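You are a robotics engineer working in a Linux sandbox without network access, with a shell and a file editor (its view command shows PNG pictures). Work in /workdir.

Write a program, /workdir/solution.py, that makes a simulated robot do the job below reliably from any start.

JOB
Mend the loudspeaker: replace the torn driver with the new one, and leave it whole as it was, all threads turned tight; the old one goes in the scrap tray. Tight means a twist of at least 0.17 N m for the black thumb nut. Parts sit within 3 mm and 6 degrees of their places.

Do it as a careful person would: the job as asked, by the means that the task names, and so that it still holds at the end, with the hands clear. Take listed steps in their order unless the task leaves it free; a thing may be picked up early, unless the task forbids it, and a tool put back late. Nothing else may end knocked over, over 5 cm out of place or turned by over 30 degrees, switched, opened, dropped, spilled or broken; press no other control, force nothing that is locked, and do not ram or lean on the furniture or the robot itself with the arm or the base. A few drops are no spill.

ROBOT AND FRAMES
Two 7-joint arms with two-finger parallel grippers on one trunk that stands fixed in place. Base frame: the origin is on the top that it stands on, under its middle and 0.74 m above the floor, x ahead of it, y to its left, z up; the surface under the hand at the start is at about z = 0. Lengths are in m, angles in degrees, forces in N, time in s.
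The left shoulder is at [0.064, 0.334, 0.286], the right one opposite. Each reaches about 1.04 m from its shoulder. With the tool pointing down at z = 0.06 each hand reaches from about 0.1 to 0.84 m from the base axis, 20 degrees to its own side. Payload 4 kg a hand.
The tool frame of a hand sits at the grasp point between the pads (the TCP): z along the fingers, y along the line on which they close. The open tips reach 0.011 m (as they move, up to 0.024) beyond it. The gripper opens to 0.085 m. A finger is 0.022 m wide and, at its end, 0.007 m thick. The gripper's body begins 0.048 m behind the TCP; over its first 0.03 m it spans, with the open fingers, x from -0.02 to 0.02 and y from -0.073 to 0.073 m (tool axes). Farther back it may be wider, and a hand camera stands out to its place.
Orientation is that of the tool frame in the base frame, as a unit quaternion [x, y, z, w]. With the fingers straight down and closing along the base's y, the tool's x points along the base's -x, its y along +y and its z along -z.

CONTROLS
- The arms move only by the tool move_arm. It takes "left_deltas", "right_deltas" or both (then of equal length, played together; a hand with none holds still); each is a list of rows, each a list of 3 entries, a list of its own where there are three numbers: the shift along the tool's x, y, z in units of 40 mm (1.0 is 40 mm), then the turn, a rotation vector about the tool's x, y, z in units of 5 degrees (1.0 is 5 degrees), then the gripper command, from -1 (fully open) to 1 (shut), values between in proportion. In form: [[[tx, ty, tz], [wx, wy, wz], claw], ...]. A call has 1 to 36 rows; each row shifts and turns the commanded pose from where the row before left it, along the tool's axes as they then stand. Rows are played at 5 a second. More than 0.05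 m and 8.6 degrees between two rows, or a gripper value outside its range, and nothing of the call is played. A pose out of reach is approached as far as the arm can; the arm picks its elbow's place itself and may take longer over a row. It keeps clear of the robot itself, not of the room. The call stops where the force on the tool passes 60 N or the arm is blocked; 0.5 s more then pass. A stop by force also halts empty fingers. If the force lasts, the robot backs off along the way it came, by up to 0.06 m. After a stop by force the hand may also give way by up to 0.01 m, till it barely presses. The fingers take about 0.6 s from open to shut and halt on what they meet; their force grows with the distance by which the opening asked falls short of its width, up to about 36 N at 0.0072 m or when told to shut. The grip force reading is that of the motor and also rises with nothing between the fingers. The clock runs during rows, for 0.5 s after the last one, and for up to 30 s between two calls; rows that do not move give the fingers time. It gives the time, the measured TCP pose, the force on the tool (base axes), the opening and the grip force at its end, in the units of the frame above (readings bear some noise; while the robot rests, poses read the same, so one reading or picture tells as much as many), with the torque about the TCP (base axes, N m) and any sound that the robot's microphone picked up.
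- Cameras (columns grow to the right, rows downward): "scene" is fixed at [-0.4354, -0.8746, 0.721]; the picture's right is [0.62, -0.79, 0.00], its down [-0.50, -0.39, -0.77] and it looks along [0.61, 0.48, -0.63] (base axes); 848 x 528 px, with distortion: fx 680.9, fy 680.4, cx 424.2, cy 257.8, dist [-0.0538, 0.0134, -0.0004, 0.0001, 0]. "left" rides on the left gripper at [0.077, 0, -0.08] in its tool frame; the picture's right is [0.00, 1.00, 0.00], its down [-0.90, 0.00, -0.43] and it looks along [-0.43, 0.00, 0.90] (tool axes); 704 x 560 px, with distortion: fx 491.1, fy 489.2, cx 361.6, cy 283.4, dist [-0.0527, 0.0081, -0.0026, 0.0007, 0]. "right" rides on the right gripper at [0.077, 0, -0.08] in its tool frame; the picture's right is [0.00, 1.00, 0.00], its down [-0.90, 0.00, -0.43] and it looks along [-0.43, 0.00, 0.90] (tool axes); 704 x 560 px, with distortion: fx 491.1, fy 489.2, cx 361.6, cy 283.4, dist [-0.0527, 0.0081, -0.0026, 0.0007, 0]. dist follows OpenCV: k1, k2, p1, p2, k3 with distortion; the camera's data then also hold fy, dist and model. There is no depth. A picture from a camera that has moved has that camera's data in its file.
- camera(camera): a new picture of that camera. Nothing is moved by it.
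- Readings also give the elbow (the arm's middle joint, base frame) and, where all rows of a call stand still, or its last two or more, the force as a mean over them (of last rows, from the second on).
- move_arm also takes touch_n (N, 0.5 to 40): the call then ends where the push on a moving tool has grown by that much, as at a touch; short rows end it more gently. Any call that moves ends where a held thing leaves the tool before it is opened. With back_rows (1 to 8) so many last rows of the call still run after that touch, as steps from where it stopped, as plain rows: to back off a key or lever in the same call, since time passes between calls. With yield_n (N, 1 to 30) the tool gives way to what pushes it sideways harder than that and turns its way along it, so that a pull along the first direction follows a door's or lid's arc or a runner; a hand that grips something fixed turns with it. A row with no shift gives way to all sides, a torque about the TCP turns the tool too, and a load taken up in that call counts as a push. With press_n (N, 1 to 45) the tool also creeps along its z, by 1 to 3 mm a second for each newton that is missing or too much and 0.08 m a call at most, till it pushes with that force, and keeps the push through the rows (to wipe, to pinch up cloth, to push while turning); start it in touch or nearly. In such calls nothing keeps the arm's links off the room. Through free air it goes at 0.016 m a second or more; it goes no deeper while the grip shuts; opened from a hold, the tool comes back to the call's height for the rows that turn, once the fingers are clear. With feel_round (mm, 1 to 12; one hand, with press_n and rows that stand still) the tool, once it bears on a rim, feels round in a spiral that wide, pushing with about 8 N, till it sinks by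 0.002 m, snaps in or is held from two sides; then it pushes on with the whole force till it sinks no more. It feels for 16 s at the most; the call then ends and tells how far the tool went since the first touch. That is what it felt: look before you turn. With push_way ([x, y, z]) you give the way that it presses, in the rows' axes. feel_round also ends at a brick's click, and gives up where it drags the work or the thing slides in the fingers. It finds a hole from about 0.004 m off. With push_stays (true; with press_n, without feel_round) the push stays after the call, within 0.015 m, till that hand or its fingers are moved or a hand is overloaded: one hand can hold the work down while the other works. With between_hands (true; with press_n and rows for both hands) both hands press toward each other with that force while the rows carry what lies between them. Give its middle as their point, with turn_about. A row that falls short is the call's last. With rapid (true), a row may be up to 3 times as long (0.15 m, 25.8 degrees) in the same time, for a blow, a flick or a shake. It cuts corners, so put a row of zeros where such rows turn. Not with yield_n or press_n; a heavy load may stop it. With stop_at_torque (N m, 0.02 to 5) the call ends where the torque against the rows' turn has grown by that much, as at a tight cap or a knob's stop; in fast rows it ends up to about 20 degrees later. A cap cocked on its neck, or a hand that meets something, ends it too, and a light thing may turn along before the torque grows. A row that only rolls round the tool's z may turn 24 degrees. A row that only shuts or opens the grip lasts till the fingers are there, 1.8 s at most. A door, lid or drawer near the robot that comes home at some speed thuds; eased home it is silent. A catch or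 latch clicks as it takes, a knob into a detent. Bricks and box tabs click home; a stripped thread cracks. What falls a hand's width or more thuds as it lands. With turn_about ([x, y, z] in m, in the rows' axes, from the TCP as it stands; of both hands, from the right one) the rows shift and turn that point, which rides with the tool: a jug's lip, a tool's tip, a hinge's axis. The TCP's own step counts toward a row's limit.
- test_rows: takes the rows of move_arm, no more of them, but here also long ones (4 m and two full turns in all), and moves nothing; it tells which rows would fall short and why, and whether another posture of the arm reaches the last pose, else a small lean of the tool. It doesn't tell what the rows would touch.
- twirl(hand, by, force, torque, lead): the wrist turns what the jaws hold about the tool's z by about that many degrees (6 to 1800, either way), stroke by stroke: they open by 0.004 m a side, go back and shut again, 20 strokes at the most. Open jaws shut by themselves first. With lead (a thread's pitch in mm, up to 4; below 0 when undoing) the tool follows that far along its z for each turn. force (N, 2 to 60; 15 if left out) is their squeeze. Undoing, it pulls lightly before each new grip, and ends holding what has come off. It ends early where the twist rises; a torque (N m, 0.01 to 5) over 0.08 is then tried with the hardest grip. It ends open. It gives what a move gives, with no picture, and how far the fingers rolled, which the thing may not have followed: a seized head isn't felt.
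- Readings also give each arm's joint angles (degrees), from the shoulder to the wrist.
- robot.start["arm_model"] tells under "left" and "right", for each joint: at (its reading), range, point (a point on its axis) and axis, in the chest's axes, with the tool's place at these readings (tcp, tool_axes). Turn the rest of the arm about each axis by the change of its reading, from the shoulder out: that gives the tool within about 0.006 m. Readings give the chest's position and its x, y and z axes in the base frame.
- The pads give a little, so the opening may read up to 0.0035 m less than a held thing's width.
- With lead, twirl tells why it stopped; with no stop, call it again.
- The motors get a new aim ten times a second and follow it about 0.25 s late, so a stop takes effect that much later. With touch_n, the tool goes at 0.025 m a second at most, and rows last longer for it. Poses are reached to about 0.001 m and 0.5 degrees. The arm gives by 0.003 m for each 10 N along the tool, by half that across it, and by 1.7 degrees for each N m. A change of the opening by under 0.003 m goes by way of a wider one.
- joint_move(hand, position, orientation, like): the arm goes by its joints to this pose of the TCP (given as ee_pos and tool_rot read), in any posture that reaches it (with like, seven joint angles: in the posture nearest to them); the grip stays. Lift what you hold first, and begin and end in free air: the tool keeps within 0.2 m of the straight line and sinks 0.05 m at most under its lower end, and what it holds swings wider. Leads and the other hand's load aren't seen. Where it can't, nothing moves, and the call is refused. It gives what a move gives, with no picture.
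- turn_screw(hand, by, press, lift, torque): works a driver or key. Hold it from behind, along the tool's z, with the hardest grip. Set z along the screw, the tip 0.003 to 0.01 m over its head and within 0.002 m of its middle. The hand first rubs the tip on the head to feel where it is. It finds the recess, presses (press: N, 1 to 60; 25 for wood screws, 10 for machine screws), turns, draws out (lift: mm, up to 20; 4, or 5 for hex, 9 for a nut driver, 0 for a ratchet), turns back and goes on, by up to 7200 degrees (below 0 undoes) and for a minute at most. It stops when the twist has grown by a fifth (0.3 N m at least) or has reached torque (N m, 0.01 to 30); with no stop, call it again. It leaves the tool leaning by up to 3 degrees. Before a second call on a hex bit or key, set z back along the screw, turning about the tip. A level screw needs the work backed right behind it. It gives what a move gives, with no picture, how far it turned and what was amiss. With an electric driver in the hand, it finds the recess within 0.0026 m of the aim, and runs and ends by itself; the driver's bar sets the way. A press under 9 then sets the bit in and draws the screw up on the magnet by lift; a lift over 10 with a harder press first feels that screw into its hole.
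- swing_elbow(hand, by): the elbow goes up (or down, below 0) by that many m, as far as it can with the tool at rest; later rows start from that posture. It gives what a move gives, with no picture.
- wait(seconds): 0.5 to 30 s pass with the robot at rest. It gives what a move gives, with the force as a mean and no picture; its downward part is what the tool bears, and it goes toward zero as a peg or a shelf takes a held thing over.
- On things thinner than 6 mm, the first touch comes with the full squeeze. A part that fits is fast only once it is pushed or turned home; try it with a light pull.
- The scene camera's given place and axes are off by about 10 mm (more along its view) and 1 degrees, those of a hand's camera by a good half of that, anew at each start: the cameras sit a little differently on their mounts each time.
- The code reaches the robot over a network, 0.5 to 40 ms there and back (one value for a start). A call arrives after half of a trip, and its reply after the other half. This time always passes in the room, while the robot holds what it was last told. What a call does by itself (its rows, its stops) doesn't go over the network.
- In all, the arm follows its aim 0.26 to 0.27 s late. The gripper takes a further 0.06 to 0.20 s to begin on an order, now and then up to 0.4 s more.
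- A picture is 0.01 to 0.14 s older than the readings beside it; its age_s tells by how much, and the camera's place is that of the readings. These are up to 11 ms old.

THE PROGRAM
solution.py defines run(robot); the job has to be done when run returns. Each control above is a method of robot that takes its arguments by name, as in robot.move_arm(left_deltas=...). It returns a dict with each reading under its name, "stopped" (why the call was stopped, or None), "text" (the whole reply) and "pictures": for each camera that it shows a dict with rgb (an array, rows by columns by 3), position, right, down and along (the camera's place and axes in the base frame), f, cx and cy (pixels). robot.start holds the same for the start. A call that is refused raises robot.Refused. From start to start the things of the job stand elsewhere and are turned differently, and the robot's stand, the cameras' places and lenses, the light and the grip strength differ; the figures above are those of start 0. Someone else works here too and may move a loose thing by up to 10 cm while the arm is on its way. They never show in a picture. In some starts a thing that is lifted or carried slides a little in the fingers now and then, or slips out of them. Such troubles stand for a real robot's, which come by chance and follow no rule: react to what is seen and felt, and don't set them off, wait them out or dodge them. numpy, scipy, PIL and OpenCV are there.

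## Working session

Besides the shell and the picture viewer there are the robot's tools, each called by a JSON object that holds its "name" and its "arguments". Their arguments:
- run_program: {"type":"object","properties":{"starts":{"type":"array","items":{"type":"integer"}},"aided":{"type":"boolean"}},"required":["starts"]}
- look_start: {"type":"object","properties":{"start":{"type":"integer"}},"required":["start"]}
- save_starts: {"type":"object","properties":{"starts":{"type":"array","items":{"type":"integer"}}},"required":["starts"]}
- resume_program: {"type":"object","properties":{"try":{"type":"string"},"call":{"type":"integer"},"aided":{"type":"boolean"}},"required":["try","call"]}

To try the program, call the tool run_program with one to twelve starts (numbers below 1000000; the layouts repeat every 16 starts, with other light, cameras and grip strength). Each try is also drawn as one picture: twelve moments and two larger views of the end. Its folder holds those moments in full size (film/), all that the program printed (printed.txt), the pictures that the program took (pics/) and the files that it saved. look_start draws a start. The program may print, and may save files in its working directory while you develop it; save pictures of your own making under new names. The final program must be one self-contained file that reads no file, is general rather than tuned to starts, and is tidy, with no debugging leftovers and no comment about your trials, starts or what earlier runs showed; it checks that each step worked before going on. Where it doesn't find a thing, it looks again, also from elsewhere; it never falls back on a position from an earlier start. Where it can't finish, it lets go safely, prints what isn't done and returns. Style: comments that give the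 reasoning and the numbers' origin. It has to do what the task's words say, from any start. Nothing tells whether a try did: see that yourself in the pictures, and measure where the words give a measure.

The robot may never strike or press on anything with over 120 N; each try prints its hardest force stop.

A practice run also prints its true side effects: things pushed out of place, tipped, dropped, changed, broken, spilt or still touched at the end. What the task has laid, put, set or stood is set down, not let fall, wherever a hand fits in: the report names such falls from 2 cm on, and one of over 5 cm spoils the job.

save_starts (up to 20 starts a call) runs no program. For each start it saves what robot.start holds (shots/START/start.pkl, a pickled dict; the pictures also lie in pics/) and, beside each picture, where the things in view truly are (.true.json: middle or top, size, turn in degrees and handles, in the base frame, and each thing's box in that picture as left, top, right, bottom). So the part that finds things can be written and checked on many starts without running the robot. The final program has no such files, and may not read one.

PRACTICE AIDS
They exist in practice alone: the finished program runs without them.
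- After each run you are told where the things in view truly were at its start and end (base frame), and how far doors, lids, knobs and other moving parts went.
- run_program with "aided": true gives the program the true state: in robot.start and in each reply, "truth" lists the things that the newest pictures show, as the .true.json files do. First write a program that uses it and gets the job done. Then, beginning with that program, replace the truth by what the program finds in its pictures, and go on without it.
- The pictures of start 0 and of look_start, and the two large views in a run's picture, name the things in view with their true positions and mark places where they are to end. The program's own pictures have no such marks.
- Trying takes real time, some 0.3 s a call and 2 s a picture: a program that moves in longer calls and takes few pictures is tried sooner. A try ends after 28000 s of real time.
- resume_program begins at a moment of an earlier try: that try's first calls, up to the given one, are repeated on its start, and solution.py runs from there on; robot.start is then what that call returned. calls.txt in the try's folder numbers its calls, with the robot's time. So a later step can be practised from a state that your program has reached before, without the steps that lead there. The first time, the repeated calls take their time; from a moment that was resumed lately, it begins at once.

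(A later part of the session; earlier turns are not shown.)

```bash
cd /workdir; cat dev/src/d_bench.py dev/src/f_scout.py
```

```text
# ---------------------------------------------------------------- what is known of the table

CELL, LEVEL = 0.01, 0.035
CORNER = np.array([-0.6, -1.1])
CELLS = block(*[np.arange(count) * CELL + start for count, start in zip((165, 220), CORNER)], 0).reshape(165, 220, 3)
LEVELS = 8       # 0.28 in all; the leaflet, which is the tallest thing, is 0.265 high
HIGH = 0.33      # at this height of the TCP the hand and its load pass over everything
PROBES = np.concatenate([circle(radius, 0, at) for radius in (0.08, 0.12, 0.16, 0.2, 0.25)
                         for at in (*COLUMNS.values(), (0, 0))])


def from_post(points, at, radius, top):
    return np.maximum(length(points[..., :2] - at[:2]) - radius, points[..., 2] - top)


def from_edges(points, pose, half):
    return (np.abs((points[..., :2] - pose[:2]) @ spin(pose[2])[:2, :2]) - half).max(-1)


def from_pole(points):
    """The pole between the arms leans back by 15 degrees."""
    lean = np.clip(points[..., 2] - 0.08, 0, 0.8) * np.tan(np.radians(15))
    return np.hypot(points[..., 0] + lean, points[..., 1]) - 0.025


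def from_stands(points):
    """Distance to the arms' columns, and to the pole with its foot and bracket."""
    return np.min([*(from_post(points, at, 0.047, 0.34) for at in COLUMNS.values()),
                   from_pole(points), from_post(points, np.zeros(2), 0.047, 0.07),
                   np.maximum(from_edges(points, np.array([-0.03, 0, 0]), (0.095, 0.033)), points[..., 2] - 0.12)], 0)


STANDS = [drum(0.05, 0, 0.07), block((-0.125, 0.065), (-0.035, 0.035), (0.07, 0.12)),
          np.r_[circle(0.028, 0.08), circle(0.028, 0.88, (-0.214, 0))]]    # as pictures show them


def signed_distance(inside):
    return CELL * (ndimage.distance_transform_edt(inside) - ndimage.distance_transform_edt(~inside))


def cell_of(points):
    index = np.clip(np.rint((points[..., :2] - CORNER) / CELL).astype(int), 0, np.array(CELLS.shape[:2]) - 1)
    return index[..., 0], index[..., 1]


class Bench:
    """Where the things of the job are, and a map of the rest: the space that a camera has
    looked through onto bare table is empty, and all other space is suspect."""

    def __init__(self, open_spots):
        self.nuts = [Part(f"nut {k + 1}", NUT, np.r_[stud, NUT.seat]) for k, stud in enumerate(STUDS)]
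        self.grille = Part("the grille", GRILLE, UP * GRILLE.seat)
        self.ring = Part("the spacer ring", RING, UP * RING.seat)
        self.torn = Part("the torn driver", DRIVER, UP * DRIVER.seat)
        self.new = Part("the new driver", DRIVER, UP * DRIVER.seat, mounted=False)
        self.parts = [*self.nuts, self.grille, self.ring, self.torn, self.new]
        self.cabinet = self.tray = None    # each (x, y, yaw)
        self.open_spots = open_spots       # places that are known to be clear of the wall
        self.empty = np.zeros((LEVELS, *CELLS.shape[:2]), bool)
        self.covered = np.ones(CELLS.shape[:2], bool)    # as the steepest look at a cell had it
        self.steepest = np.zeros(CELLS.shape[:2])
        self.shunned = []                  # spots that turned out not to be bare
        self.refresh()

    def in_cabinet(self, socket):
        return np.r_[self.cabinet[:2], 0] + spin(self.cabinet[2]) @ socket

    def set_cabinet(self, pose):
        self.cabinet = pose
        for part in self.parts:
            if part.mounted:
                part.foot, part.yaw = self.in_cabinet(part.socket), pose[2]

    def ground(self, points):
        """The height at which a loose part would rest."""
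        return (CABINET_TOP * (from_edges(points, self.cabinet, CABINET_HALF) < 0)
                + TRAY_FLOOR * (from_edges(points, self.tray, TRAY_HALF) < 0))

    def loose(self):
        return [part for part in self.parts if not part.mounted and part.foot is not None]

    def carve(self, picture, table):
        """The leaflet is a leaning sheet. A slanting look finds table under it, so the steepest
        one decides; and edge-on it is a mere line, so the table's rim counts only low down."""
        steep = picture.shows(CELLS) * picture.place[2] / length(CELLS - picture.place)
        self.covered = np.where(steep > self.steepest, picture.sample(table, CELLS) == 0, self.covered)
        self.steepest = np.maximum(steep, self.steepest)
        inner = cv2.erode(table.astype(np.uint8), np.ones((15, 15), np.uint8))
        for level in range(LEVELS):
            self.empty[level] |= picture.sample(inner if level else table, CELLS + UP * level * LEVEL) > 0

    def footprints(self, margin):
        """The cells on or beside the things whose shape is known."""
        near = from_stands(CELLS + UP * 0.05) < margin
        if self.cabinet is not None:
            near |= from_edges(CELLS, self.cabinet, CABINET_HALF + 0.014) < margin
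        if self.tray is not None:
            near |= from_edges(CELLS, self.tray, TRAY_HALF) < margin
        for part in self.loose():
            near |= from_post(CELLS, part.foot, part.kind.radius, 1) < margin
        return near

    def refresh(self):
        """Work out, level by level, how far each cell is from suspect space."""
        known = self.footprints(0.025)
        # What covers a patch 0.1 wide is none of the parts, nor its shadow.
        covered = (self.covered | ndimage.binary_closing(self.covered)) & ~known
        self.large = covered & (signed_distance(signed_distance(covered) > 0.05) > -0.08)
        self.bare = ndimage.binary_opening(ndimage.binary_closing(self.empty[0]) & ~self.large, iterations=2)
        # Over all things only the wall is in the way, and it lies beyond the table's edge.
        # A hand, which is 0.08 wide each way, fits where it started and over the job's things,
        # and an arm is mounted with room for its shoulder to turn.
        roomy = [*self.open_spots, *(part.foot for part in self.loose()), *[self.tray] * (self.tray is not None)]
        room = [circle(radius, 0, at[:2], 12)[:, :2]
                for radius, places in ((0.08, roomy), (0.13, COLUMNS.values())) for at in places]
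        if self.cabinet is not None:
            patches, _ = ndimage.label(self.bare | known)
            self.bare &= patches == patches[cell_of(self.cabinet)]
            room += [circle(0.18, 0, self.cabinet[:2], 12)[:, :2], CELLS[self.bare][:, :2]]
        corners = np.stack(cell_of(np.concatenate(room))[::-1], 1).astype(np.int32)
        room = cv2.fillConvexPoly(np.zeros(CELLS.shape[:2], np.uint8), cv2.convexHull(corners), 1) > 0
        # Small things don't overhang, so what is empty low down is empty higher up as well.
        clear = ndimage.binary_closing(np.logical_or.accumulate(self.empty | known, 0), np.ones((1, 3, 3)), 2)
        clear[:, self.large] = False
        clear[1:] |= self.empty[1:]
        self.leeway = np.array([signed_distance(level & room) for level in [*clear, room]])

    def suspicion(self, points):
        """How near some points come to suspect space: 0 at 2 cm from it, 1 at 3 cm within."""
        level = np.clip((points[..., 2] / LEVEL).astype(int), 0, LEVELS)
        return np.maximum(0.02 - self.leeway[(level, *cell_of(points))].min(-1), 0) / 0.05

    def gaps(self, points, but):
        """For each known thing but one, how far the points are from it."""
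        yield points[..., 2]
        if self.cabinet is not None:
            yield np.maximum(from_edges(points, self.cabinet, CABINET_HALF + 0.002), points[..., 2] - CABINET_TOP)
            yield from_post(points, self.in_cabinet(np.array([0, -0.06, 0])), 0.028, 0.045)    # terminals
            # A stud is thin enough to pass between the hand's points, so it is taken larger.
            for stud in STUDS:
                yield from_post(points, self.in_cabinet(np.r_[stud, 0]), 0.006, STUD_TOP + 0.008)
        if self.tray is not None:
            # Its wall is taken thicker outwards, or fingers might pinch it with what lies inside.
            yield np.maximum(np.abs(from_edges(points, self.tray, TRAY_HALF - 0.0015)) - 0.0055,
                             points[..., 2] - TRAY_RIM)
        for part in self.parts:
            # Ring and driver lie within the studs, and the fingers go round them.
            if part is not but and part.foot is not None and (not part.mounted or part.kind in (NUT, GRILLE)):
                radius = GRILLE.width / 2 if part.kind is GRILLE and part.mounted else part.kind.radius
                yield from_post(points, part.foot, radius, part.foot[2] + part.kind.height)

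    def room(self, points):
        """How far points are from where the wall may be."""
        return self.leeway[LEVELS][cell_of(points)]

    def beyond(self, poses):
        """How far the hand stands out of the room that is known to be clear of the wall."""
        points = placed(np.concatenate(hand_pieces(FULL_OPENING)), np.array(poses))
        return np.maximum(-self.room(points).min(1) - 0.015, 0)

    def walled(self, links):
        """The cost of elbow and wrist being near where the wall may be. They are 0.07 and 0.05
        in radius, and the elbow drifts by up to 0.07."""
        return ((np.maximum((0.14, 0.08) - self.room(links[:, 1:3]), 0) / 0.025) ** 2).sum(1)

    def hazard(self, poses, opening, but=None, load=None, venture=0.0):
        """The cost of the hand's nearness to things at each pose, inf where it would touch.
        load is points, in the tool frame, of what it carries; venture is how far it may be
        beyond the known room if nothing else will do."""
        if not len(poses):
            return np.zeros(0)
        points = placed(np.concatenate(hand_pieces(opening) + ([] if load is None else [load])), poses)
        stands = from_stands(points).min(1)
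        cost = np.where(stands > 0.004, 2 * (np.maximum(0.06 - stands, 0) / 0.04) ** 2, np.inf)
        for gap in self.gaps(points, but):
            gap = gap.min(1)
            cost += np.where(gap > 0.0008, (np.maximum(0.02 - gap, 0) / 0.02) ** 2, np.inf)
        beyond = self.beyond(poses)
        suspicion = self.suspicion(points)
        cost += 2 * suspicion + 10 * np.clip(suspicion - 0.6, 0, 1) + 20 * (beyond > 0)
        return np.where(beyond > venture, np.inf, cost)

    def screens(self, eyes, target):
        """For some places of a camera: 0 if cabinet and robot leave target in the clear, and
        up to 1 as they come near to hiding it."""
        points = target + (eyes - target)[:, None] * np.linspace(0.05, 1, 20)[:, None]
        gaps = from_stands(points)
        if self.cabinet is not None and from_edges(target, self.cabinet, CABINET_HALF) > 0:
            gaps = np.minimum(gaps, np.maximum(from_edges(points, self.cabinet, CABINET_HALF), points[..., 2] - 0.1))
        return np.clip(1 - gaps.min(1) / 0.03, 0, 1)

    def spots(self, kind):
        """Bare places to park a part, and what speaks against each: little room round it, a
        long way from the cabinet, or something unknown in between (the leaflet's far side)."""
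        rim = signed_distance(self.bare | self.footprints(0.02))[::2, ::2].ravel() - kind.radius
        room = signed_distance(~self.footprints(0))[::2, ::2].ravel() - kind.radius
        cells = CELLS[::2, ::2].reshape(-1, 3)
        good = self.bare[::2, ::2].ravel() & (rim > 0.015) & (room > 0.025)
        for spot in self.shunned:
            good &= length(cells - spot) > 0.05
        cells, rim, room = cells[good], rim[good], room[good]
        way = np.r_[self.cabinet[:2], 0] - cells
        between = self.leeway[0][cell_of(cells[:, None] + way[:, None] * np.linspace(0, 1, 20)[:, None])].min(1)
        cost = (np.maximum(0.07 - rim, 0) / 0.03 + np.maximum(0.06 - room, 0) / 0.02
                + np.maximum(0.14 - from_stands(cells), 0) / 0.04 + 3 * length(way) + np.maximum(-between, 0) / 0.01)
        chosen = []
        for index in np.argsort(cost):
            if len(chosen) < 40 and (length(cells[chosen] - cells[index]) > 0.035).all():
                chosen.append(index)
        return cells[chosen], cost[chosen]


# ---------------------------------------------------------------- finding things

def camera_poses(target, yaws, tilts, distances, sides=0):
    """Tool poses that show target at some distances, and some focal lengths to the side. It is
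    held a little above the picture's middle, clear of the fingers."""
    yaw, tilt, distance, side = np.stack(np.meshgrid(yaws, tilts, distances, sides), -1).reshape(-1, 4).T
    sight = np.c_[side, np.full(len(side), -0.06), np.ones(len(side))] * distance[:, None]
    return poses_with(CAMERA + sight @ CAMERA_AXES.T, target, yaw, tilt), np.c_[distance, side]


class Scout(Pilot):
    """Finds the things of the job in the cameras' pictures, and finds them again."""

    def hide_arms(self, picture, pieces):
        """The links' shapes are rough, so what has a colour within them is not hidden."""
        picture.hidden |= picture.cover(pieces + STANDS) & ~(picture.wood | picture.red | picture.yellow)

    def look(self, arm):
        """A hand camera's picture, with the robot and what the hand holds left out."""
        picture = Picture(self.robot.camera(camera=arm.side)["pictures"][arm.side], arm.mount)
        arm.read_camera(picture.data)
        picture.hidden |= picture.cover([piece @ arm.axes.T + arm.place for piece in hand_pieces(arm.width)[:4]])
        if arm.hold:
            self.see_hold(arm, picture)
        self.hide_arms(picture, arm.covers()[:1] + self.other(arm).covers())
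        return picture

    def hints(self, thing):
        """Where the scene camera, which is good to a few cm, sees something like it."""
        picture = Picture(self.robot.camera(camera="scene")["pictures"]["scene"])
        self.hide_arms(picture, [piece for arm in self.arms for piece in arm.covers()])
        tone = table_tone([picture], PROBES)
        if tone is None:
            return []
        table, middle = picture.table(tone), np.array([0.15, 0])
        if thing is self.bench.new:
            return yellow_cones(picture, table, middle, 0.85)[:3]
        outline, colour, period = (BOX, picture.wood, 90) if thing is BOX else (TRAY, picture.red, 180)
        return [pose[:2] for _, pose in find_boxes(picture, outline, colour, table, middle, 0.85, period)[:3]]

    def view(self, target, distances, close=False, unlike=()):
        """Take a hand's camera to where it sees target well, and from another side than some
        earlier pictures; returns the arm and its picture."""
        poses, sights = camera_poses(target, np.arange(-180, 180, 15), (-15, 0, 12, 25, 35), distances)
        eyes = placed(CAMERA[None], poses)[:, 0]
        against = 8 * self.bench.screens(eyes, target) - poses[:, 4] / 25 + 15 * sights[:, 0]
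        for picture in unlike:    # lines of sight 35 degrees apart give a good depth
            apart = length((eyes - target) / sights[:, :1] - (picture.place - target) / length(picture.place - target))
            against += 10 * np.maximum(1 - apart / 0.6, 0)
        # No look is worth going where the hand might touch something. A lost part may stand
        # on the grille, 0.14 high.
        clear = self.bench.suspicion(placed(np.concatenate(hand_pieces(FULL_OPENING)), poses)) == 0
        against[poses[:, 2] < np.where(clear & close, 0.18, HIGH)] = np.inf
        arms = [arm for arm in self.arms if arm.hold] or [arm for arm in self.arms if arm.mount.any() or not close]

        def go():
            options = []
            for arm in arms:
                own = arm.unwound(poses)
                # A change of arms takes time; the first to work is the one that is nearer.
                change = 4 * (arm is not self.busy) if self.busy else 20 * length(target[:2] - arm.column)
                rolled = ((own[:, 3] - arm.outward(own)) / 150) ** 2    # which makes the elbow drift
                cost = self.cost(arm, own, arm.width) + arm.effort(own) + against + change + rolled
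                options.append((cost.min(), arm, own[cost.argmin()]))
            cost, arm, pose = min(options, key=lambda option: option[0])
            if np.isinf(cost):
                raise NoWay("no camera gets there")
            self.travel(arm, pose)
            return arm, self.look(arm)
        return persist(go)

    def roam(self, spots):
        """Pictures from high above some spots, each with its bare table, which goes on the map."""
        for spot in spots:
            target = np.r_[spot[:2], 0]
            cell = cell_of(target)
            if from_stands(target) < 0.02 or (self.bench.steepest[cell] > 0.8 and self.bench.leeway[0][cell] < -0.08):
                continue
            try:
                arm, picture = self.view(target, (0.44, 0.48, 0.54))
            except NoWay:
                continue
            if arm.tone is None:
                probes = [circle(radius, 0, spot[:2]) for radius in (0.1, 0.14, 0.18)]
                arm.tone = table_tone([picture], np.concatenate([PROBES, *probes]))
            if arm.tone is not None:
                table = picture.table(arm.tone)
                self.bench.carve(picture, table)
                yield picture, table

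    def search(self, thing, last):
        """Pictures of ever more places where a thing may be: where it was, where the scene
        camera hints at it, and all round the cabinet (or the robot, if that isn't known)."""
        def spots():
            if last is not None:
                yield last
            hints = self.hints(thing) if thing in (BOX, TRAY, self.bench.new) else []
            yield from hints
            for spot in hints[:1] if last is None else [last]:
                yield from circle(0.12, 0, spot[:2], 4)
            if self.bench.cabinet is None:
                for arm in self.arms:
                    yield from arm.column + 0.22 * heading(arm.outward(arm.pose) + np.array([0, 55, -55, -110, 110]))
            else:
                for radius, count in ((0.2, 6), (0.38, 10)):
                    yield from circle(radius, 0, self.bench.cabinet[:2], count)
        return self.roam(spots())

    def see_cabinet(self, picture):
        pose, share = fit([picture], [BOX], upright_at(0), self.bench.cabinet, (0.01, 0.01, 5))
        if share > 0.55:
            self.bench.set_cabinet(pose)
        return share > 0.55

    def see_tray(self, picture):
        pose, share = fit([picture], [TRAY], upright_at(0), self.bench.tray, (0.01, 0.01, 5))
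        if share > 0.55:
            self.bench.tray = pose
        return share > 0.55

    def see_part(self, picture, part):
        foot, yaw, share = fit_part(picture, part.kind, part.foot, part.yaw)
        if share > FITS:
            part.foot, part.yaw = foot, yaw
        return share > FITS

    def see_hold(self, arm, picture):
        """Measure how the part sits in the fingers, and keep it out of the rest of the picture."""
        hold = arm.hold
        if not arm.grips(hold.kind):
            raise Dropped(f"{hold.part.name} is not in the fingers")
        hold.sure = not hold.kind.lean and fit_hold(picture, hold, arm.axes, arm.place)
        picture.hidden |= picture.cover(hold.kind.placed(arm.axes @ hold.axes(), arm.place + arm.axes @ hold.foot))

    def find_cabinet(self):
        bench = self.bench
        for picture, table in self.search(BOX, bench.cabinet):
            for _, guess in find_boxes(picture, BOX, picture.wood, table, picture.place, 0.5, 90):
                # The camera may still be 1 cm off its given place, so the height is left open.
                pose, share = fit([picture], [BOX], upright_at(0), np.r_[guess, 0], (0.01, 0.01, 8, 0.008))
                # The box looks the same from four sides; only one has no wood where the studs are.
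                feet = np.concatenate([circle(0.001, CABINET_TOP + 0.002, stud, 6) for stud in STUDS])
                wood = [picture.sample(picture.wood, feet @ spin(pose[2] + turn).T + pose[[0, 1, 3]], 0.5).mean()
                        for turn in (0, 90, 180, 270)]
                if share > 0.55 and abs(pose[3]) < 0.025 and np.diff(np.sort(wood))[0] > 0.2:
                    bench.set_cabinet(pose[:3] + (0, 0, 90 * np.argmin(wood)))
                    bench.refresh()
                    return
        raise Trouble("the cabinet is not to be seen")

    def spot_tray(self, picture, table):
        for _, guess in find_boxes(picture, TRAY, picture.red, table, picture.place, 0.5, 180):
            pose, share = fit([picture], [TRAY], upright_at(0), np.r_[guess, 0], (0.01, 0.01, 8, 0.008))
            if share > 0.55 and abs(pose[3]) < 0.025:
                self.bench.tray = pose[:3]
                return True
        return False

    def find_tray(self):
        if not any(self.spot_tray(*seen) for seen in self.search(TRAY, self.bench.tray)):
            raise Trouble("the scrap tray is not to be seen")
        self.bench.refresh()

    def traces(self, picture, table, part):
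        """The pixels that may be a lost part's. What else looks like it is hidden."""
        bench, kind = self.bench, part.kind.upright
        alike = [TERMINALS @ spin(bench.cabinet[2]).T + bench.in_cabinet(np.zeros(3))]
        for other in bench.parts:
            if other.foot is not None and (other.kind is NUT or not other.mounted):
                alike += other.kind.placed(spin(other.yaw), other.foot)
        if kind is RING:
            alike.append(TRAY.pieces[0] @ spin(bench.tray[2]).T + np.r_[bench.tray[:2], 0])
        picture.hidden |= picture.cover(alike)
        traces = picture.red if kind is RING else ~(table | picture.wood | picture.red)
        if kind in (NUT, DRIVER):    # lit from above, black is hardly darker than the table
            span = int(2 * kind.width * picture.focal[0] / picture.place[2])
            traces = np.clip(picture.darkness(span) / 0.3 - 0.3, picture.yellow, 1) * ~(picture.wood | picture.red)
        return traces * (picture.hidden == 0)

    def likely(self, picture, table, part, near, reach):
        """Spots where the part may be, each after a score that is over 0.7 for most true ones."""
        bench, kind = self.bench, part.kind.upright
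        if not part.handled:
            return [(1 - length(spot[:2] - near[:2]) / 2, spot) for spot in yellow_cones(picture, table, near, reach)]
        traces, plain = self.traces(picture, table, part), table | picture.wood | picture.red
        if bench.grille.mounted:
            plain |= picture.cover(GRILLE.placed(spin(bench.grille.yaw), bench.grille.foot)) > 0
        covered = ndimage.binary_erosion(bench.large, iterations=2)

        def allowed(z, points):    # at the rim of floor or leaflet, half of what lies round is not plain
            around = picture.sample(plain, points[:, None] + circle(kind.radius + 0.02, 0, count=12), 0.6)
            rests = (np.abs(bench.ground(points) - z) < 0.01) & ~covered[cell_of(points)]
            return rests * np.clip(around.mean(1) / 0.3 - 1.6, 0, 1)
        spots = [np.r_[spot, z] for z in (0, CABINET_TOP) for spot in seeds(
            picture, traces, z + kind.height / 2, 1.1 * kind.width, near, reach, 0.45, partial(allowed, z))]
        return [(tumbles([picture], kind, spot + UP * kind.height / 2, [kind.lies])[0][0], spot) for spot in spots]

    def examine(self, part, spot):
        """Look closely at a spot; True if the part is there. One that has been handled may rest
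        anyhow and on anything, which takes pictures from three sides to tell."""
        bench, kind, pictures, traces = self.bench, part.kind.upright, [], []
        for _ in range(3 if part.handled else 1):
            arm, picture = self.view(spot + UP * 0.02, (0.2, 0.24, 0.28, 0.32, 0.36, 0.44, 0.5), True, pictures)
            table = picture.smooth if arm.tone is None else picture.table(arm.tone)
            if bench.screens(picture.place[None], spot + UP * 0.02) > 0:
                picture.hidden |= picture.wood
            pictures.append(picture)
            traces.append(self.traces(picture, table, part) if part.handled else None)

        def merit(rest):    # a driver's outline is nearly the same upside down, but not its height
            return rest[2] - 0.1 * (abs(rest[0][2] - bench.ground(rest[0])) > 0.003) - (rest[0][2] < -0.004)
        if part.handled:
            rests = [rest for point in sightings(pictures, traces, kind.width, spot)
                     for rest in fit_fallen(pictures, kind, point)]
        else:
            rests = [(*fit_part(picture, kind, guess), kind)
                     for guess in [*yellow_cones(picture, table, spot, 0.025)[:1], spot]]
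        best = max(rests, key=merit, default=None)
        if best is None or merit(best) < FITS:
            return False
        (part.foot, yaw, _, part.kind), part.examined = best, part.handled
        part.yaw += wrap(yaw - part.yaw, part.kind.period)
        if abs(part.foot[2] - bench.ground(part.foot)) < 0.003:
            part.foot[2] = bench.ground(part.foot)
        offset = part.foot - bench.in_cabinet(part.socket)
        part.mounted = part.kind is kind and length(offset[:2]) < 0.003 and offset[2] < 0.003
        bench.set_cabinet(bench.cabinet)
        return True

    def find_part(self, part, near):
        """Find a part that isn't where it was thought to be."""
        part.lose(near)
        leads, tried = [], []
        for count, (picture, table) in enumerate(self.search(part, near)):
            self.bench.refresh()
            leads += self.likely(picture, table, part, picture.place if near is None else near, 0.4)
            # The longer the search goes on, the fainter a lead that is worth a close look.
            fresh = (spot for score, spot in sorted(leads, key=lambda lead: -lead[0])
                     if score > 0.7 - 0.02 * count and all(length(spot - other) > 0.02 for other in tried))
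            for spot in islice(fresh, 2):
                tried.append(spot)
                with suppress(NoWay):
                    if self.examine(part, spot):
                        return self.bench.refresh()
        raise Trouble(f"{part.name} is not to be seen")

    def calibrate(self, arm):
        """Find the camera's true seat, which is some 6 mm and 0.6 degrees from the given one:
        look at the grille's holes from very different places, and make the views agree."""
        grille = self.bench.grille
        poses, sights = camera_poses(grille.foot + UP * GRILLE.height, np.arange(-180, 180, 15),
                                     (-12, 0, 15, 30), (0.14, 0.22), (-0.25, 0, 0.25))
        poses = arm.unwound(poses)
        cost = self.cost(arm, poses, arm.width)
        good = cost < cost.min() + 3
        poses, traits = poses[good], np.c_[poses[:, 3:] / (70, 30), sights / (0.06, 0.5)][good]
        chosen = [cost[good].argmin()] if good.any() else []
        while 0 < len(chosen) < 8:
            chosen.append(length(traits[:, None] - traits[chosen]).min(1).argmax())
        views = []
        for pose in sorted(poses[chosen], key=lambda pose: pose[3] * np.sign(poses[:, 3].mean() - arm.pose[3])):
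            try:
                self.travel(arm, pose)
            except Replan:
                continue
            picture = self.look(arm)
            match = match_dots(picture, spin(grille.yaw), grille.foot, 0.035)
            if match is not None:
                views.append((picture, *match[2:]))
        if len(views) < 5:
            raise Trouble(f"the {arm.side} camera has too few views of the grille")
        leeway = np.r_[np.full(3, 0.006), np.full(3, 0.01), 0.02, 0.02, 10]
        guess = np.r_[np.zeros(6), grille.foot[:2], grille.yaw]

        def errors(scaled):
            values, misses = guess + scaled * leeway, [scaled]
            axes, foot = upright_at(grille.foot[2])(values[6:])
            for picture, points, pixels in views:
                picture.remount(values[:6])
                misses.append((picture.pixel(points @ axes.T + foot) - pixels).ravel())
            return np.concatenate(misses)

        best = least_squares(errors, np.zeros(9), loss="soft_l1", f_scale=0.5)
        if best.fun.std() > 1:    # px; a third of that is usual
            raise Trouble("the grille moved while it was looked at")
        arm.mount = (best.x * leeway)[:6]

    def survey(self):
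        """Find cabinet, tray and new driver, and the bare table between them."""
        bench = self.bench
        self.find_cabinet()
        if not self.busy.mount.any():
            self.calibrate(self.busy)
        driver = []
        for picture, table in self.roam([bench.cabinet, *circle(0.2, 0, bench.cabinet[:2], 6)]):
            self.see_cabinet(picture)
            if bench.tray is None:
                self.spot_tray(picture, table)
            driver += self.likely(picture, table, bench.new, bench.cabinet, 0.5)
            bench.refresh()
        if bench.tray is None:
            self.find_tray()
        self.find_part(bench.new, driver[0][1] if driver else None)
```

```bash
cd /workdir; cat dev/lg.sh; grep -n "Trying" runs/021_start187/log.txt | head -5; W=200 sh dev/lg.sh 021_187 255 300 | tail -50
```

```text
#!/bin/sh
# lg.sh RUN_START t0 t1 [exclude]
awk -v a=$2 -v b=$3 '$1+0>=a && $1+0<=b' /workdir/runs/$(echo $1 | sed 's/_/_start/')/log.txt | grep -v -e "${4:-XXXX}" | sed 's/  */ /g' | cut -c1-${W:-150}
67: 283.4 PRINT Trying to take off nut 1: the fingers shut to 0.000 on nut 1
247:1599.1 PRINT Trying to extra 4: it left the fingers
452:2489.5 PRINT Trying to extra 4: the grille does not stand up
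477:2597.7 PRINT Trying to extra 4: the fingers met something beside the grille
482:2618.2 PRINT Trying to extra 4: the fingers met something beside the grille
 261.5 swing left [ 101. 36. 25. 84. -21. 61. -110.]
 261.5 drive left (68.9 -207.2 171.1 y38.8 t-5.0) top 0.20 q [101. 36. 25.] elb 0.06
 261.5 test: left hand would fall short: row 5, 6, 7 (row 5: the arm would meet the robot's body; short by 0.001 m and 6.0 degrees; no clear posture reaches the last pose from here; it does with the t
 261.5 test: left hand would fall short: row 5, 6, 7 (row 5: the arm would meet the other arm; short by 0.001 m and 8.0 degrees; no clear posture reaches the last pose from here; it does with the tool
 261.5 stroke_ends [23. 63.]
 262.7 see_cabinet True [0.86] [ 92.4 -172.7] 144.12 | err [ 0.4 -0.3 0. ] yaw 0.1 tilt 0
 269.2 creep False to 136.1 at (68.4 -206.2 135.9 y38.8 t-4.9) f [ 0.2 0.1 -0.2]
 283.4 PRINT Trying to take off nut 1: the fingers shut to 0.000 on nut 1
 286.7 STEP 1 take off nut 1 calls 146 cpu 11
 298.4 drive left (66.5 -148.6 335.7 y-90.0 t25.0) top 0.34 q [93. 6. 6.] elb 0.00
 298.4 likely nut 1 [(0.64, [93.2, -171.3, 85.0]), (0.63, [68.5, -200.5, 85.0]), (0.56, [-169.5, -34.9, 0.0])]
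```

```bash
cd /workdir; sed -n '/^def sightings/,$p' dev/src/b_vision.py; cat dev/src/z_dev.py | head -150
```

```text
def sightings(pictures, images, size, spot):
    """Points near spot, at any height up to the nuts' tops, where pictures from different
    sides agree that a thing of that size is rich in their images."""
    line = np.arange(-0.045, 0.046, 0.003)
    grid = block(spot[0] + line, spot[1] + line, np.arange(0.006, 0.14, 0.004))
    votes = []
    for picture, image in zip(pictures, images):
        pixels = int(0.9 * size * picture.focal[0] / length(picture.place - spot))
        votes.append(picture.sample(cv2.blur(image.astype(np.float32), (pixels, pixels)), grid, 0.2))
    return peaks(grid, np.mean(votes, 0), size, 0.25)[:2]


def tumbling(start, middle):
    """place() for a part whose axes are near those of the rotation start. The values are the
    place of the point of its z axis at height middle, and a rotation vector."""
    def place(values):
        axes = (start * Rotation.from_rotvec(values[3:], degrees=True)).as_matrix()
        return axes, values[:3] - axes @ UP * middle
    return place


def tumbles(pictures, kind, point, leans):
    """Try a part's outline on its foot, on its head and at some leans, at all yaws and at small
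    shifts about a point. Returns (share of it on sharp edges, place(), its values) for each turn,
    the best first. Across 4 mm a shadow changes the light by under 0.05, an edge by 0.25 or more."""
    line, body, found = np.linspace(-0.42, 0.42, 17) * kind.width, kind.body, []
    shifts = block(line, line, line[::2] if len(pictures) > 1 else 0)
    middle = np.concatenate(body.pieces[body.faint:])[:, 2].mean()
    images = [np.where(picture.hidden, np.nan, picture.layers[body.layer]) for picture in pictures]
    moves = [np.float32(picture.pixel(point + shifts[:, None]) - picture.pixel(point)) for picture in pictures]
    for angles in [(yaw, lean, ROLL) for lean in (0, 180, *leans) for yaw in range(0, kind.leaning(lean).period, 20)]:
        place, share = tumbling(Rotation.from_euler("ZYZ", angles, degrees=True), middle), 0
        for picture, image, move in zip(pictures, images, moves):
            seams = (beside(picture, body, *place(np.r_[point, 0, 0, 0]), out) for out in (-0.002, 0.002))
            inner, outer = (cv2.remap(image, np.float32(picture.pixel(seam)) + move, None, cv2.INTER_NEAREST,
                                      borderValue=np.nan) for seam in seams)
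            step = body.sign * (inner - outer) if body.sign else np.abs(inner - outer)
            share += np.nan_to_num(np.clip((step - 0.05) / 0.2, 0, 1), nan=0.25).mean(1) / len(pictures)
        found.append((share.max(), place, np.r_[point + shifts[share.argmax()], 0, 0, 0]))
    return sorted(found, key=lambda item: -item[0])


def fit_fallen(pictures, kind, point):
    """The ways in which a part may rest about some point, each as its foot, its yaw, how well
    it fits, and its kind."""
    def rest(axes, foot, share):
        leaning = kind.leaning(np.degrees(np.arccos(np.clip(axes[2, 2], -1, 1))))
        yaw = bearing(axes[:, {0: 0, 180: 1}.get(leaning.lean, 2)])
        return foot + axes[:, 2] * kind.waist - UP * leaning.waist, yaw, share, leaning

    for picture in pictures * (kind is GRILLE):    # if its holes show, their spacing tells how high it lies
        match = match_dots(picture, np.eye(3), point - UP * kind.waist, 0.05)
        if match is not None:
            place, guess = tumbling(Rotation.identity(), kind.waist), np.r_[point + np.r_[match[0], 0], 0, 0, match[1]]
            foot, yaw, share, leaning = rest(*place(fit_dots(
                picture, place, guess, np.array([0.03, 0.03, 0.03, 15, 15, 10]), *match[2:])), 1.0)
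            yield *((foot, yaw, share) if leaning.lean else fit_part(picture, kind, foot, yaw)), leaning
    leeway = (0.005, 0.005, 0.005, 15, 15, 15 if kind.period > 5 else 1e-6)
    for _, place, guess in tumbles(pictures, kind, point, (25, 50, 77, 103, 130, 155))[:10]:
        values, share = fit(pictures, [kind.body], place, guess, leeway, 8)
        yield rest(*place(values), share)




# ================================================================ dev wrapper
import pickle, time, traceback, os, json, glob, builtins
np.set_printoptions(precision=3, suppress=True, linewidth=200)
LOG = open('log.txt', 'w')
ST = dict(t=0, calls=0, pics=0, truth=[], cpu=time.process_time())
def log(*a): builtins.print('%6.1f' % ST['t'], *a, file=LOG, flush=True)
def print(*a): log('PRINT', *a); builtins.print('%.0f' % ST['t'], *a)
def P(p): return '(%.1f %.1f %.1f y%.1f t%.1f)' % (*(p[:3] * 1000), *p[3:])
def mm(v): return None if v is None else np.round(np.array(v) * 1000, 1)
class Spy:
    def __init__(s, robot): s.r = robot; s.start = robot.start; s.Refused = robot.Refused
    def __getattr__(s, name):
        def call(**k):
            ST['calls'] += 1
            if ST['t'] > DEV.get('limit', 4500): raise RuntimeError('dev time limit')
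            try: rep = getattr(s.r, name)(**k)
            except s.Refused as e: log('REFUSED', name, e); raise
            ST['t'] = rep.get('time_s', ST['t'])
            if name == 'camera':
                ST['pics'] += 1; ST['truth'] = rep.get('truth', [])
            snd = [v for kk, v in rep.items() if ('sound' in kk or 'heard' in kk) and v]
            if snd: log('SOUND', snd)
            if name == 'test_rows' and 'every row' not in rep['text']: log('   test:', rep['text'][-400:].replace('\n', ' | '))
            if name == 'swing_elbow': log('   swing', k['hand'], np.round(rep[k['hand'] + '_joint angles']))
            if name == 'move_arm':
                side = 'left' if 'left_deltas' in k else 'right'; ST['stop'] = rep['stopped']
                if rep['stopped'] and 'asked' not in rep['stopped'] and 'feel_round' not in k: log('   STOP', rep['stopped'], rep[side + '_ee_pos'], rep[side + '_ft_force'], rep[side + '_gripper_width'])
                ex = [l for l in rep['text'].split('\n') if not l.startswith(('left_', 'right_', 'chest', 'time_s', 'stopped')) and 'joints allow' not in l and l.strip()]
                if ex: log('   text', ex)
                if length(np.array(rep[side + '_ft_force'])) > 9: log('   FORCE', rep[side + '_ft_force'], rep[side + '_ee_pos'])
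            return rep
        return call
NAMES = {'nut': 'black thumb nut', 'grille': 'round grille', 'ring': 'red spacer ring', 'torn': 'torn driver', 'new': 'new driver'}
def true_of(name, near):
    key = next((v for k, v in NAMES.items() if k in name), name)
    c = [t for t in ST['truth'] if key in t['name'] and 'centre' in t]
    if not c or near is None: return None
    t = min(c, key=lambda t: length(np.array(t['centre'][:2]) - near[:2]))
    ft = np.r_[t['centre'][:2], t['foot_top_z'][0]]
    if 'grille' in key: ft[:2] -= spin(t['yaw'])[:2, :2] @ [0, 0.0092 * np.cos(np.radians(t['tilt']))]
    if 'cabinet' in key: ft[:2] += spin(t['yaw'])[:2, :2] @ [0, 0.0067]
    return ft, t['yaw'], t['tilt']
def err(name, foot, yaw=None):
    t = true_of(name, foot)
    return '' if t is None else ' | err %s yaw %s tilt %s' % (mm(foot - t[0]), t[1] if yaw is None else '%.1f' % wrap(yaw - t[1]), t[2])
def spy(cls, name, text):
    old = getattr(cls, name)
    def new(s, *a, **k):
        r = old(s, *a, **k)
        try:
            t = text(s, r, *a, **k)
            if t is not None: log(' ', name, t)
        except Exception: log('LOGFAIL', name, traceback.format_exc())
        return r
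    setattr(cls, name, new)
def keep(s, pic, arm):
    pickle.dump(dict(pic={**pic.data, 'rgb': cv2.imencode('.png', pic.data['rgb'])[1]}, hidden=np.packbits(pic.hidden), mount=arm.mount, p=arm.place, R=arm.axes, w=arm.width, tone=arm.tone, truth=ST['truth'],
                     hold=arm.hold and (arm.hold.foot, arm.hold.tilt, arm.hold.turn, arm.hold.part.name, arm.hold.kind.lean)), open('cam_%06.1f.pkl' % ST['t'], 'wb'))
_fit = fit
def fit(*a, **k):
    r = _fit(*a, **k); ST['shares'] = '[%.2f]' % r[1]; return r
_init = Replan.__init__
Replan.__init__ = lambda s, *a: (log('   replan:', *a), _init(s, *a))[1]
NoWay.__init__ = lambda s, *a: (log('   noway:', *a), _init(s, *a))[1]
spy(Scout, 'look', keep)
spy(Scout, 'hints', lambda s, r, thing: [mm(x) for x in r])
spy(Pilot, 'drive', lambda s, r, arm, way, onward=(): f"{arm.side} {P(way[-1])} top {max(w[2] for w in way):.2f} q {np.round(arm.joints[:3])} elb {length(arm.elbow - arm.links(arm.pose[None])[0, 1]):.2f}")
spy(Scout, 'see_cabinet', lambda s, r, p: f"{r} {ST['shares']} {mm(s.bench.cabinet[:2])} {s.bench.cabinet[2]:.2f}" + err('cabinet', np.r_[s.bench.cabinet[:2], 0], s.bench.cabinet[2]))
spy(Scout, 'find_cabinet', lambda s, r: f"{ST['shares']} {s.bench.cabinet} tone {s.busy.tone:.3f}" + err('cabinet', np.r_[s.bench.cabinet[:2], 0], s.bench.cabinet[2]))
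spy(Scout, 'see_tray', lambda s, r, p: f"{r} {ST['shares']} {s.bench.tray}" + err('scrap tray', np.r_[s.bench.tray[:2], 0], s.bench.tray[2]))
spy(Scout, 'spot_tray', lambda s, r, p, t: f"{ST['shares']} {s.bench.tray}" + err('scrap tray', np.r_[s.bench.tray[:2], 0], s.bench.tray[2]) if r else None)
spy(Scout, 'see_part', lambda s, r, p, part: f"{part.name} {r} {ST['shares']} {mm(part.foot)}" + err(part.name, part.foot, part.yaw if part.kind is GRILLE else None))
spy(Scout, 'find_part', lambda s, r, part, near: f"{part.name} lean {part.kind.lean} yaw {part.yaw:.0f} {mm(part.foot)}" + err(part.name, part.foot))
spy(Scout, 'examine', lambda s, r, part, spot: f"{r} {mm(spot)}" + err(part.name, spot))
_ff = fit_fallen
def fit_fallen(*a):
    r = list(_ff(*a)); b = sorted(r, key=lambda x: -x[2])
    log('   fallen', mm(a[2]), ['%.2f l%d z%.0f' % (x[2], x[3].lean, x[0][2] * 1000) for x in b[:1] + [x for x in b if abs(x[3].lean - b[0][3].lean) > 20][:1]]); return r
spy(Scout, 'likely', lambda s, r, p, t, part, *a: f"{part.name} {[(round(float(v), 2), mm(x).tolist()) for v, x in sorted(r, key=lambda l: -l[0])[:3]]}" if r else None)
spy(Scout, 'see_hold', lambda s, r, arm, p: f"{arm.hold.part.name} {arm.hold.sure} {ST['shares']} sunk {arm.hold.sunk*1000:.1f} foot-plan {mm(arm.hold.foot - Hold.planned(arm.hold.part, arm.pose[4]).foot)} dtilt {arm.hold.tilt - arm.pose[4]:.1f} w {arm.width}" + err(arm.hold.part.name, arm.place + arm.axes @ arm.hold.foot))
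spy(Scout, 'calibrate', lambda s, r, arm: f"{arm.side} {mm(arm.mount[:3])} {np.degrees(arm.mount[3:])} n {ST.get('n')} rms {ST.get('rms'):.2f}")
_ls = least_squares
def least_squares(*a, **k):
    r = _ls(*a, **k); ST['rms'] = r.fun.std(); ST['n'] = len(r.fun) // 2; return r
spy(Arm, 'creep', lambda s, r, z, *a: f"{r} to {z*1000:.1f} at {P(s.measured())} f {s.force}")
spy(Job, 'plan_pick', lambda s, r, part, where, ch: f"{part.name} {where} {r[0].side} {P(r[2])} {P(r[3])} lean {part.kind.lean:.0f}->{r[5].lean:.0f}")
spy(Job, 'plan_turning', lambda s, r, nut, ch: f"{nut.name} {r[0].side} tilt {r[1].tilt:.1f} {r[2][0]:.0f}..{r[2][-1]:.0f} at {r[3]:.0f}")
spy(Job, 'stroke_ends', lambda s, r, *a: np.round(r))
spy(Arm, 'feel_round', lambda s, r: f"{P(s.measured())} {ST.get('stop')}")
spy(Arm, 'untwist', lambda s, r: np.round(s.joints))
spy(Arm, 'twist', lambda s, r: f"{r:.3f}" if r > 0.07 else None)
spy(Job, 'spin_on', lambda s, r, arm, hold, *a: f"{r} {hold.part.undone:.0f}")
spy(Job, 'stroke', lambda s, r, arm, hold, *a, **k: f"{r} {hold.part.undone:.0f} off {mm(arm.place - arm.pose[:3])} f {arm.force} q3 {arm.joints[2]:.0f} w {arm.width}" if r or DEV.get('strokes') else None)
spy(Job, 'shut', lambda s, r, arm, part: f"{part.name} w {arm.width}" if part.kind.lean else None)
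_drive = Pilot.drive
def drive(s, arm, way, onward=()):
    rng = ST.setdefault('rng', np.random.default_rng(int(s.robot.start['pictures']['scene']['f'] * 1000)))
    key = (ST.get('step'), arm.hold and arm.hold.part.name)
    if arm.hold and DEV.get('drop') and key not in ST.setdefault('dropped', set()):
        ST['dropped'].add(key)
        if rng.random() < DEV['drop']:
            arm.move(*way[:rng.integers(1, len(way))])
            if DEV.get('lift'): s.rise(arm, arm.pose[2] + rng.choice(DEV['lift']))
            log('INJECT DROP', arm.hold.part.name, mm(arm.place + arm.axes @ arm.hold.foot))
            arm.grip(arm.width + 0.012); arm.grip(0)
            raise Dropped('it left the fingers (injected)')
    return _drive(s, arm, way, onward)
Pilot.drive = drive
def save(job, k):
    b = job.bench
    pickle.dump(dict(k=k, calls=ST['calls'], bench={n: getattr(b, n) for n in ('cabinet', 'tray', 'shunned', 'open_spots', 'covered', 'steepest')}, empty=np.packbits(b.empty),
                     parts=[(p.mounted, p.foot, p.yaw, p.undone) for p in b.parts], arms=[(a.mount, a.tone, a.opening) for a in job.arms], busy=job.busy and job.busy.side,
                     where=[a.place for a in job.arms]), open('state_%02d.pkl' % k, 'wb'))
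def restore(job, d):
    b = job.bench; b.__dict__.update(d['bench']); b.empty = np.unpackbits(d['empty'])[:b.empty.size].reshape(b.empty.shape) > 0
    for p, v in zip(b.parts, d['parts']): p.mounted, p.foot, p.yaw, p.undone = v
    for a, v in zip(job.arms, d['arms']): a.mount, a.tone, a.opening = v
    job.busy = next((a for a in job.arms if a.side == d['busy']), None); b.refresh()
def run(robot):
    job = Job(Spy(robot)); steps = job.steps(); first = 0; ST['t'] = robot.start['time_s']
    if DEV.get('state'):
        ds = [pickle.load(open(f, 'rb')) for f in glob.glob(DEV['state'])]
        d = min(ds, key=lambda d: sum(length(a.place - w) for a, w in zip(job.arms, d['where']))); restore(job, d); first = d['k']
    def wrapped(k, name, step):
        def go():
            ST['step'] = k; log('STEP', k, name, 'calls', ST['calls'], 'cpu %.0f' % (time.process_time() - ST['cpu'])); save(job, k)
            step()
        return name, go
    chosen = []
    for k, s in enumerate(steps):
        if k >= first and k in DEV.get('steps', range(99)):
            chosen += [wrapped(k, *s)] + [('extra %d' % k, partial(f, job)) for f in DEV.get('after', {}).get(k, [])]
    job.steps = lambda: chosen + ([('probe', lambda: probe(job))] if DEV.get('probe') else [])
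    try: job.mend()
    except Exception: log(traceback.format_exc()); builtins.print(traceback.format_exc()[-600:])
    save(job, 99); log('END calls', ST['calls'], 'pics', ST['pics'], 'cpu %.0f' % (time.process_time() - ST['cpu']))
```

```bash
cd /workdir; W=220 sh dev/lg.sh 021_187 200 262 | tail -30;  W=200 sh dev/lg.sh 021_187 298 420 drive | head -30; grep -n "" runs/021_start187/calls.txt | sed -n 125,150p | cut -c1-220
```

```text
 206.7 drive left (112.6 -121.0 233.8 y-15.0 t0.0) top 0.23 q [95. 23. 17.] elb 0.03
 210.1 drive left (43.7 -184.7 151.5 y-30.0 t15.0) top 0.23 q [112. 34. 18.] elb 0.04
 219.2 drive left (135.4 -169.1 159.5 y-120.0 t0.0) top 0.20 q [78. 34. -5.] elb 0.02
 224.5 drive left (94.7 -93.1 220.0 y-135.0 t30.0) top 0.33 q [ 55. 15. -13.] elb 0.02
 230.4 drive left (139.3 -172.7 140.6 y-180.0 t30.0) top 0.22 q [ 55. 46. -17.] elb 0.06
 235.7 drive left (38.1 -204.6 229.9 y-210.0 t-12.0) top 0.23 q [ 92. 32. -11.] elb 0.03
 240.3 drive left (135.4 -176.3 159.5 y-240.0 t0.0) top 0.23 q [ 69. 37. -21.] elb 0.06
 240.3 calibrate left [ 3.3 -2. -18.3] [ 0.008 -0.134 0.179] n 492 rms 0.42
 240.3 replan: the arm has been elsewhere meanwhile
 240.3 plan_turning nut 1 left tilt -5.0 -9..63 at 39
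 261.5 swing left [ 101. 36. 25. 84. -21. 61. -110.]
 261.5 drive left (68.9 -207.2 171.1 y38.8 t-5.0) top 0.20 q [101. 36. 25.] elb 0.06
 261.5 test: left hand would fall short: row 5, 6, 7 (row 5: the arm would meet the robot's body; short by 0.001 m and 6.0 degrees; no clear posture reaches the last pose from here; it does with the tool turned by [-12.0
 261.5 test: left hand would fall short: row 5, 6, 7 (row 5: the arm would meet the other arm; short by 0.001 m and 8.0 degrees; no clear posture reaches the last pose from here; it does with the tool turned by [-12.0, -
 261.5 stroke_ends [23. 63.]
 298.4 likely nut 1 [(0.64, [93.2, -171.3, 85.0]), (0.63, [68.5, -200.5, 85.0]), (0.56, [-169.5, -34.9, 0.0])]
 302.5 likely nut 1 [(0.9, [60.9, -206.0, 85.0]), (0.66, [80.5, -165.2, 85.0]), (0.58, [109.3, -184.1, 85.0])]
 323.2 swing left [ 94. 27. 20. 92. -26. 57. -108.]
 345.7 fallen [ 66.7 -208.6 109.5] ['0.87 l0 z89']
 345.7 fallen [ 68. -211.1 87.1] ['0.86 l0 z89', '0.37 l34 z78']
 345.7 examine True [ 60.9 -206. 85. ] | err [-5.1 2. -4. ] yaw -146.0 tilt 0
 345.7 find_part nut 1 lean 0 yaw 144 [ 66.7 -208.4 95. ] | err [ 0.7 -0.4 6. ] yaw -146.0 tilt 0
 345.7 plan_turning nut 1 left tilt -5.0 -9..63 at 39
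 368.1 stroke_ends [-9. 63.]
 369.3 see_cabinet True [0.87] [ 91.8 -173. ] 144.07 | err [ 0.8 -0.6 0. ] yaw 0.1 tilt 0
 375.8 creep False to 136.1 at (67.0 -205.6 136.1 y38.8 t-5.2) f [ 0. 0.7 -0.6]
125:125 260.1 s move_arm
126:126 261.5 s swing_elbow
127:127 261.6 s test_rows
128:128 261.6 s test_rows
129:129 261.6 s test_rows
130:130 261.6 s test_rows
131:131 262.7 s move_arm
132:132 262.7 s camera
133:133 264.1 s move_arm
134:134 265.4 s move_arm
135:135 269.2 s move_arm
136:136 270.1 s move_arm
137:137 271.4 s move_arm
138:138 272.5 s move_arm
139:139 274.7 s move_arm
140:140 275.8 s move_arm
141:141 278.3 s move_arm
142:142 280.0 s move_arm
143:143 282.1 s move_arm
144:144 283.4 s move_arm
145:145 284.8 s move_arm
146:146 286.7 s move_arm
147:147 287.3 s test_rows
148:148 291.8 s move_arm
149:149 296.5 s move_arm
150:150 298.4 s move_arm
```

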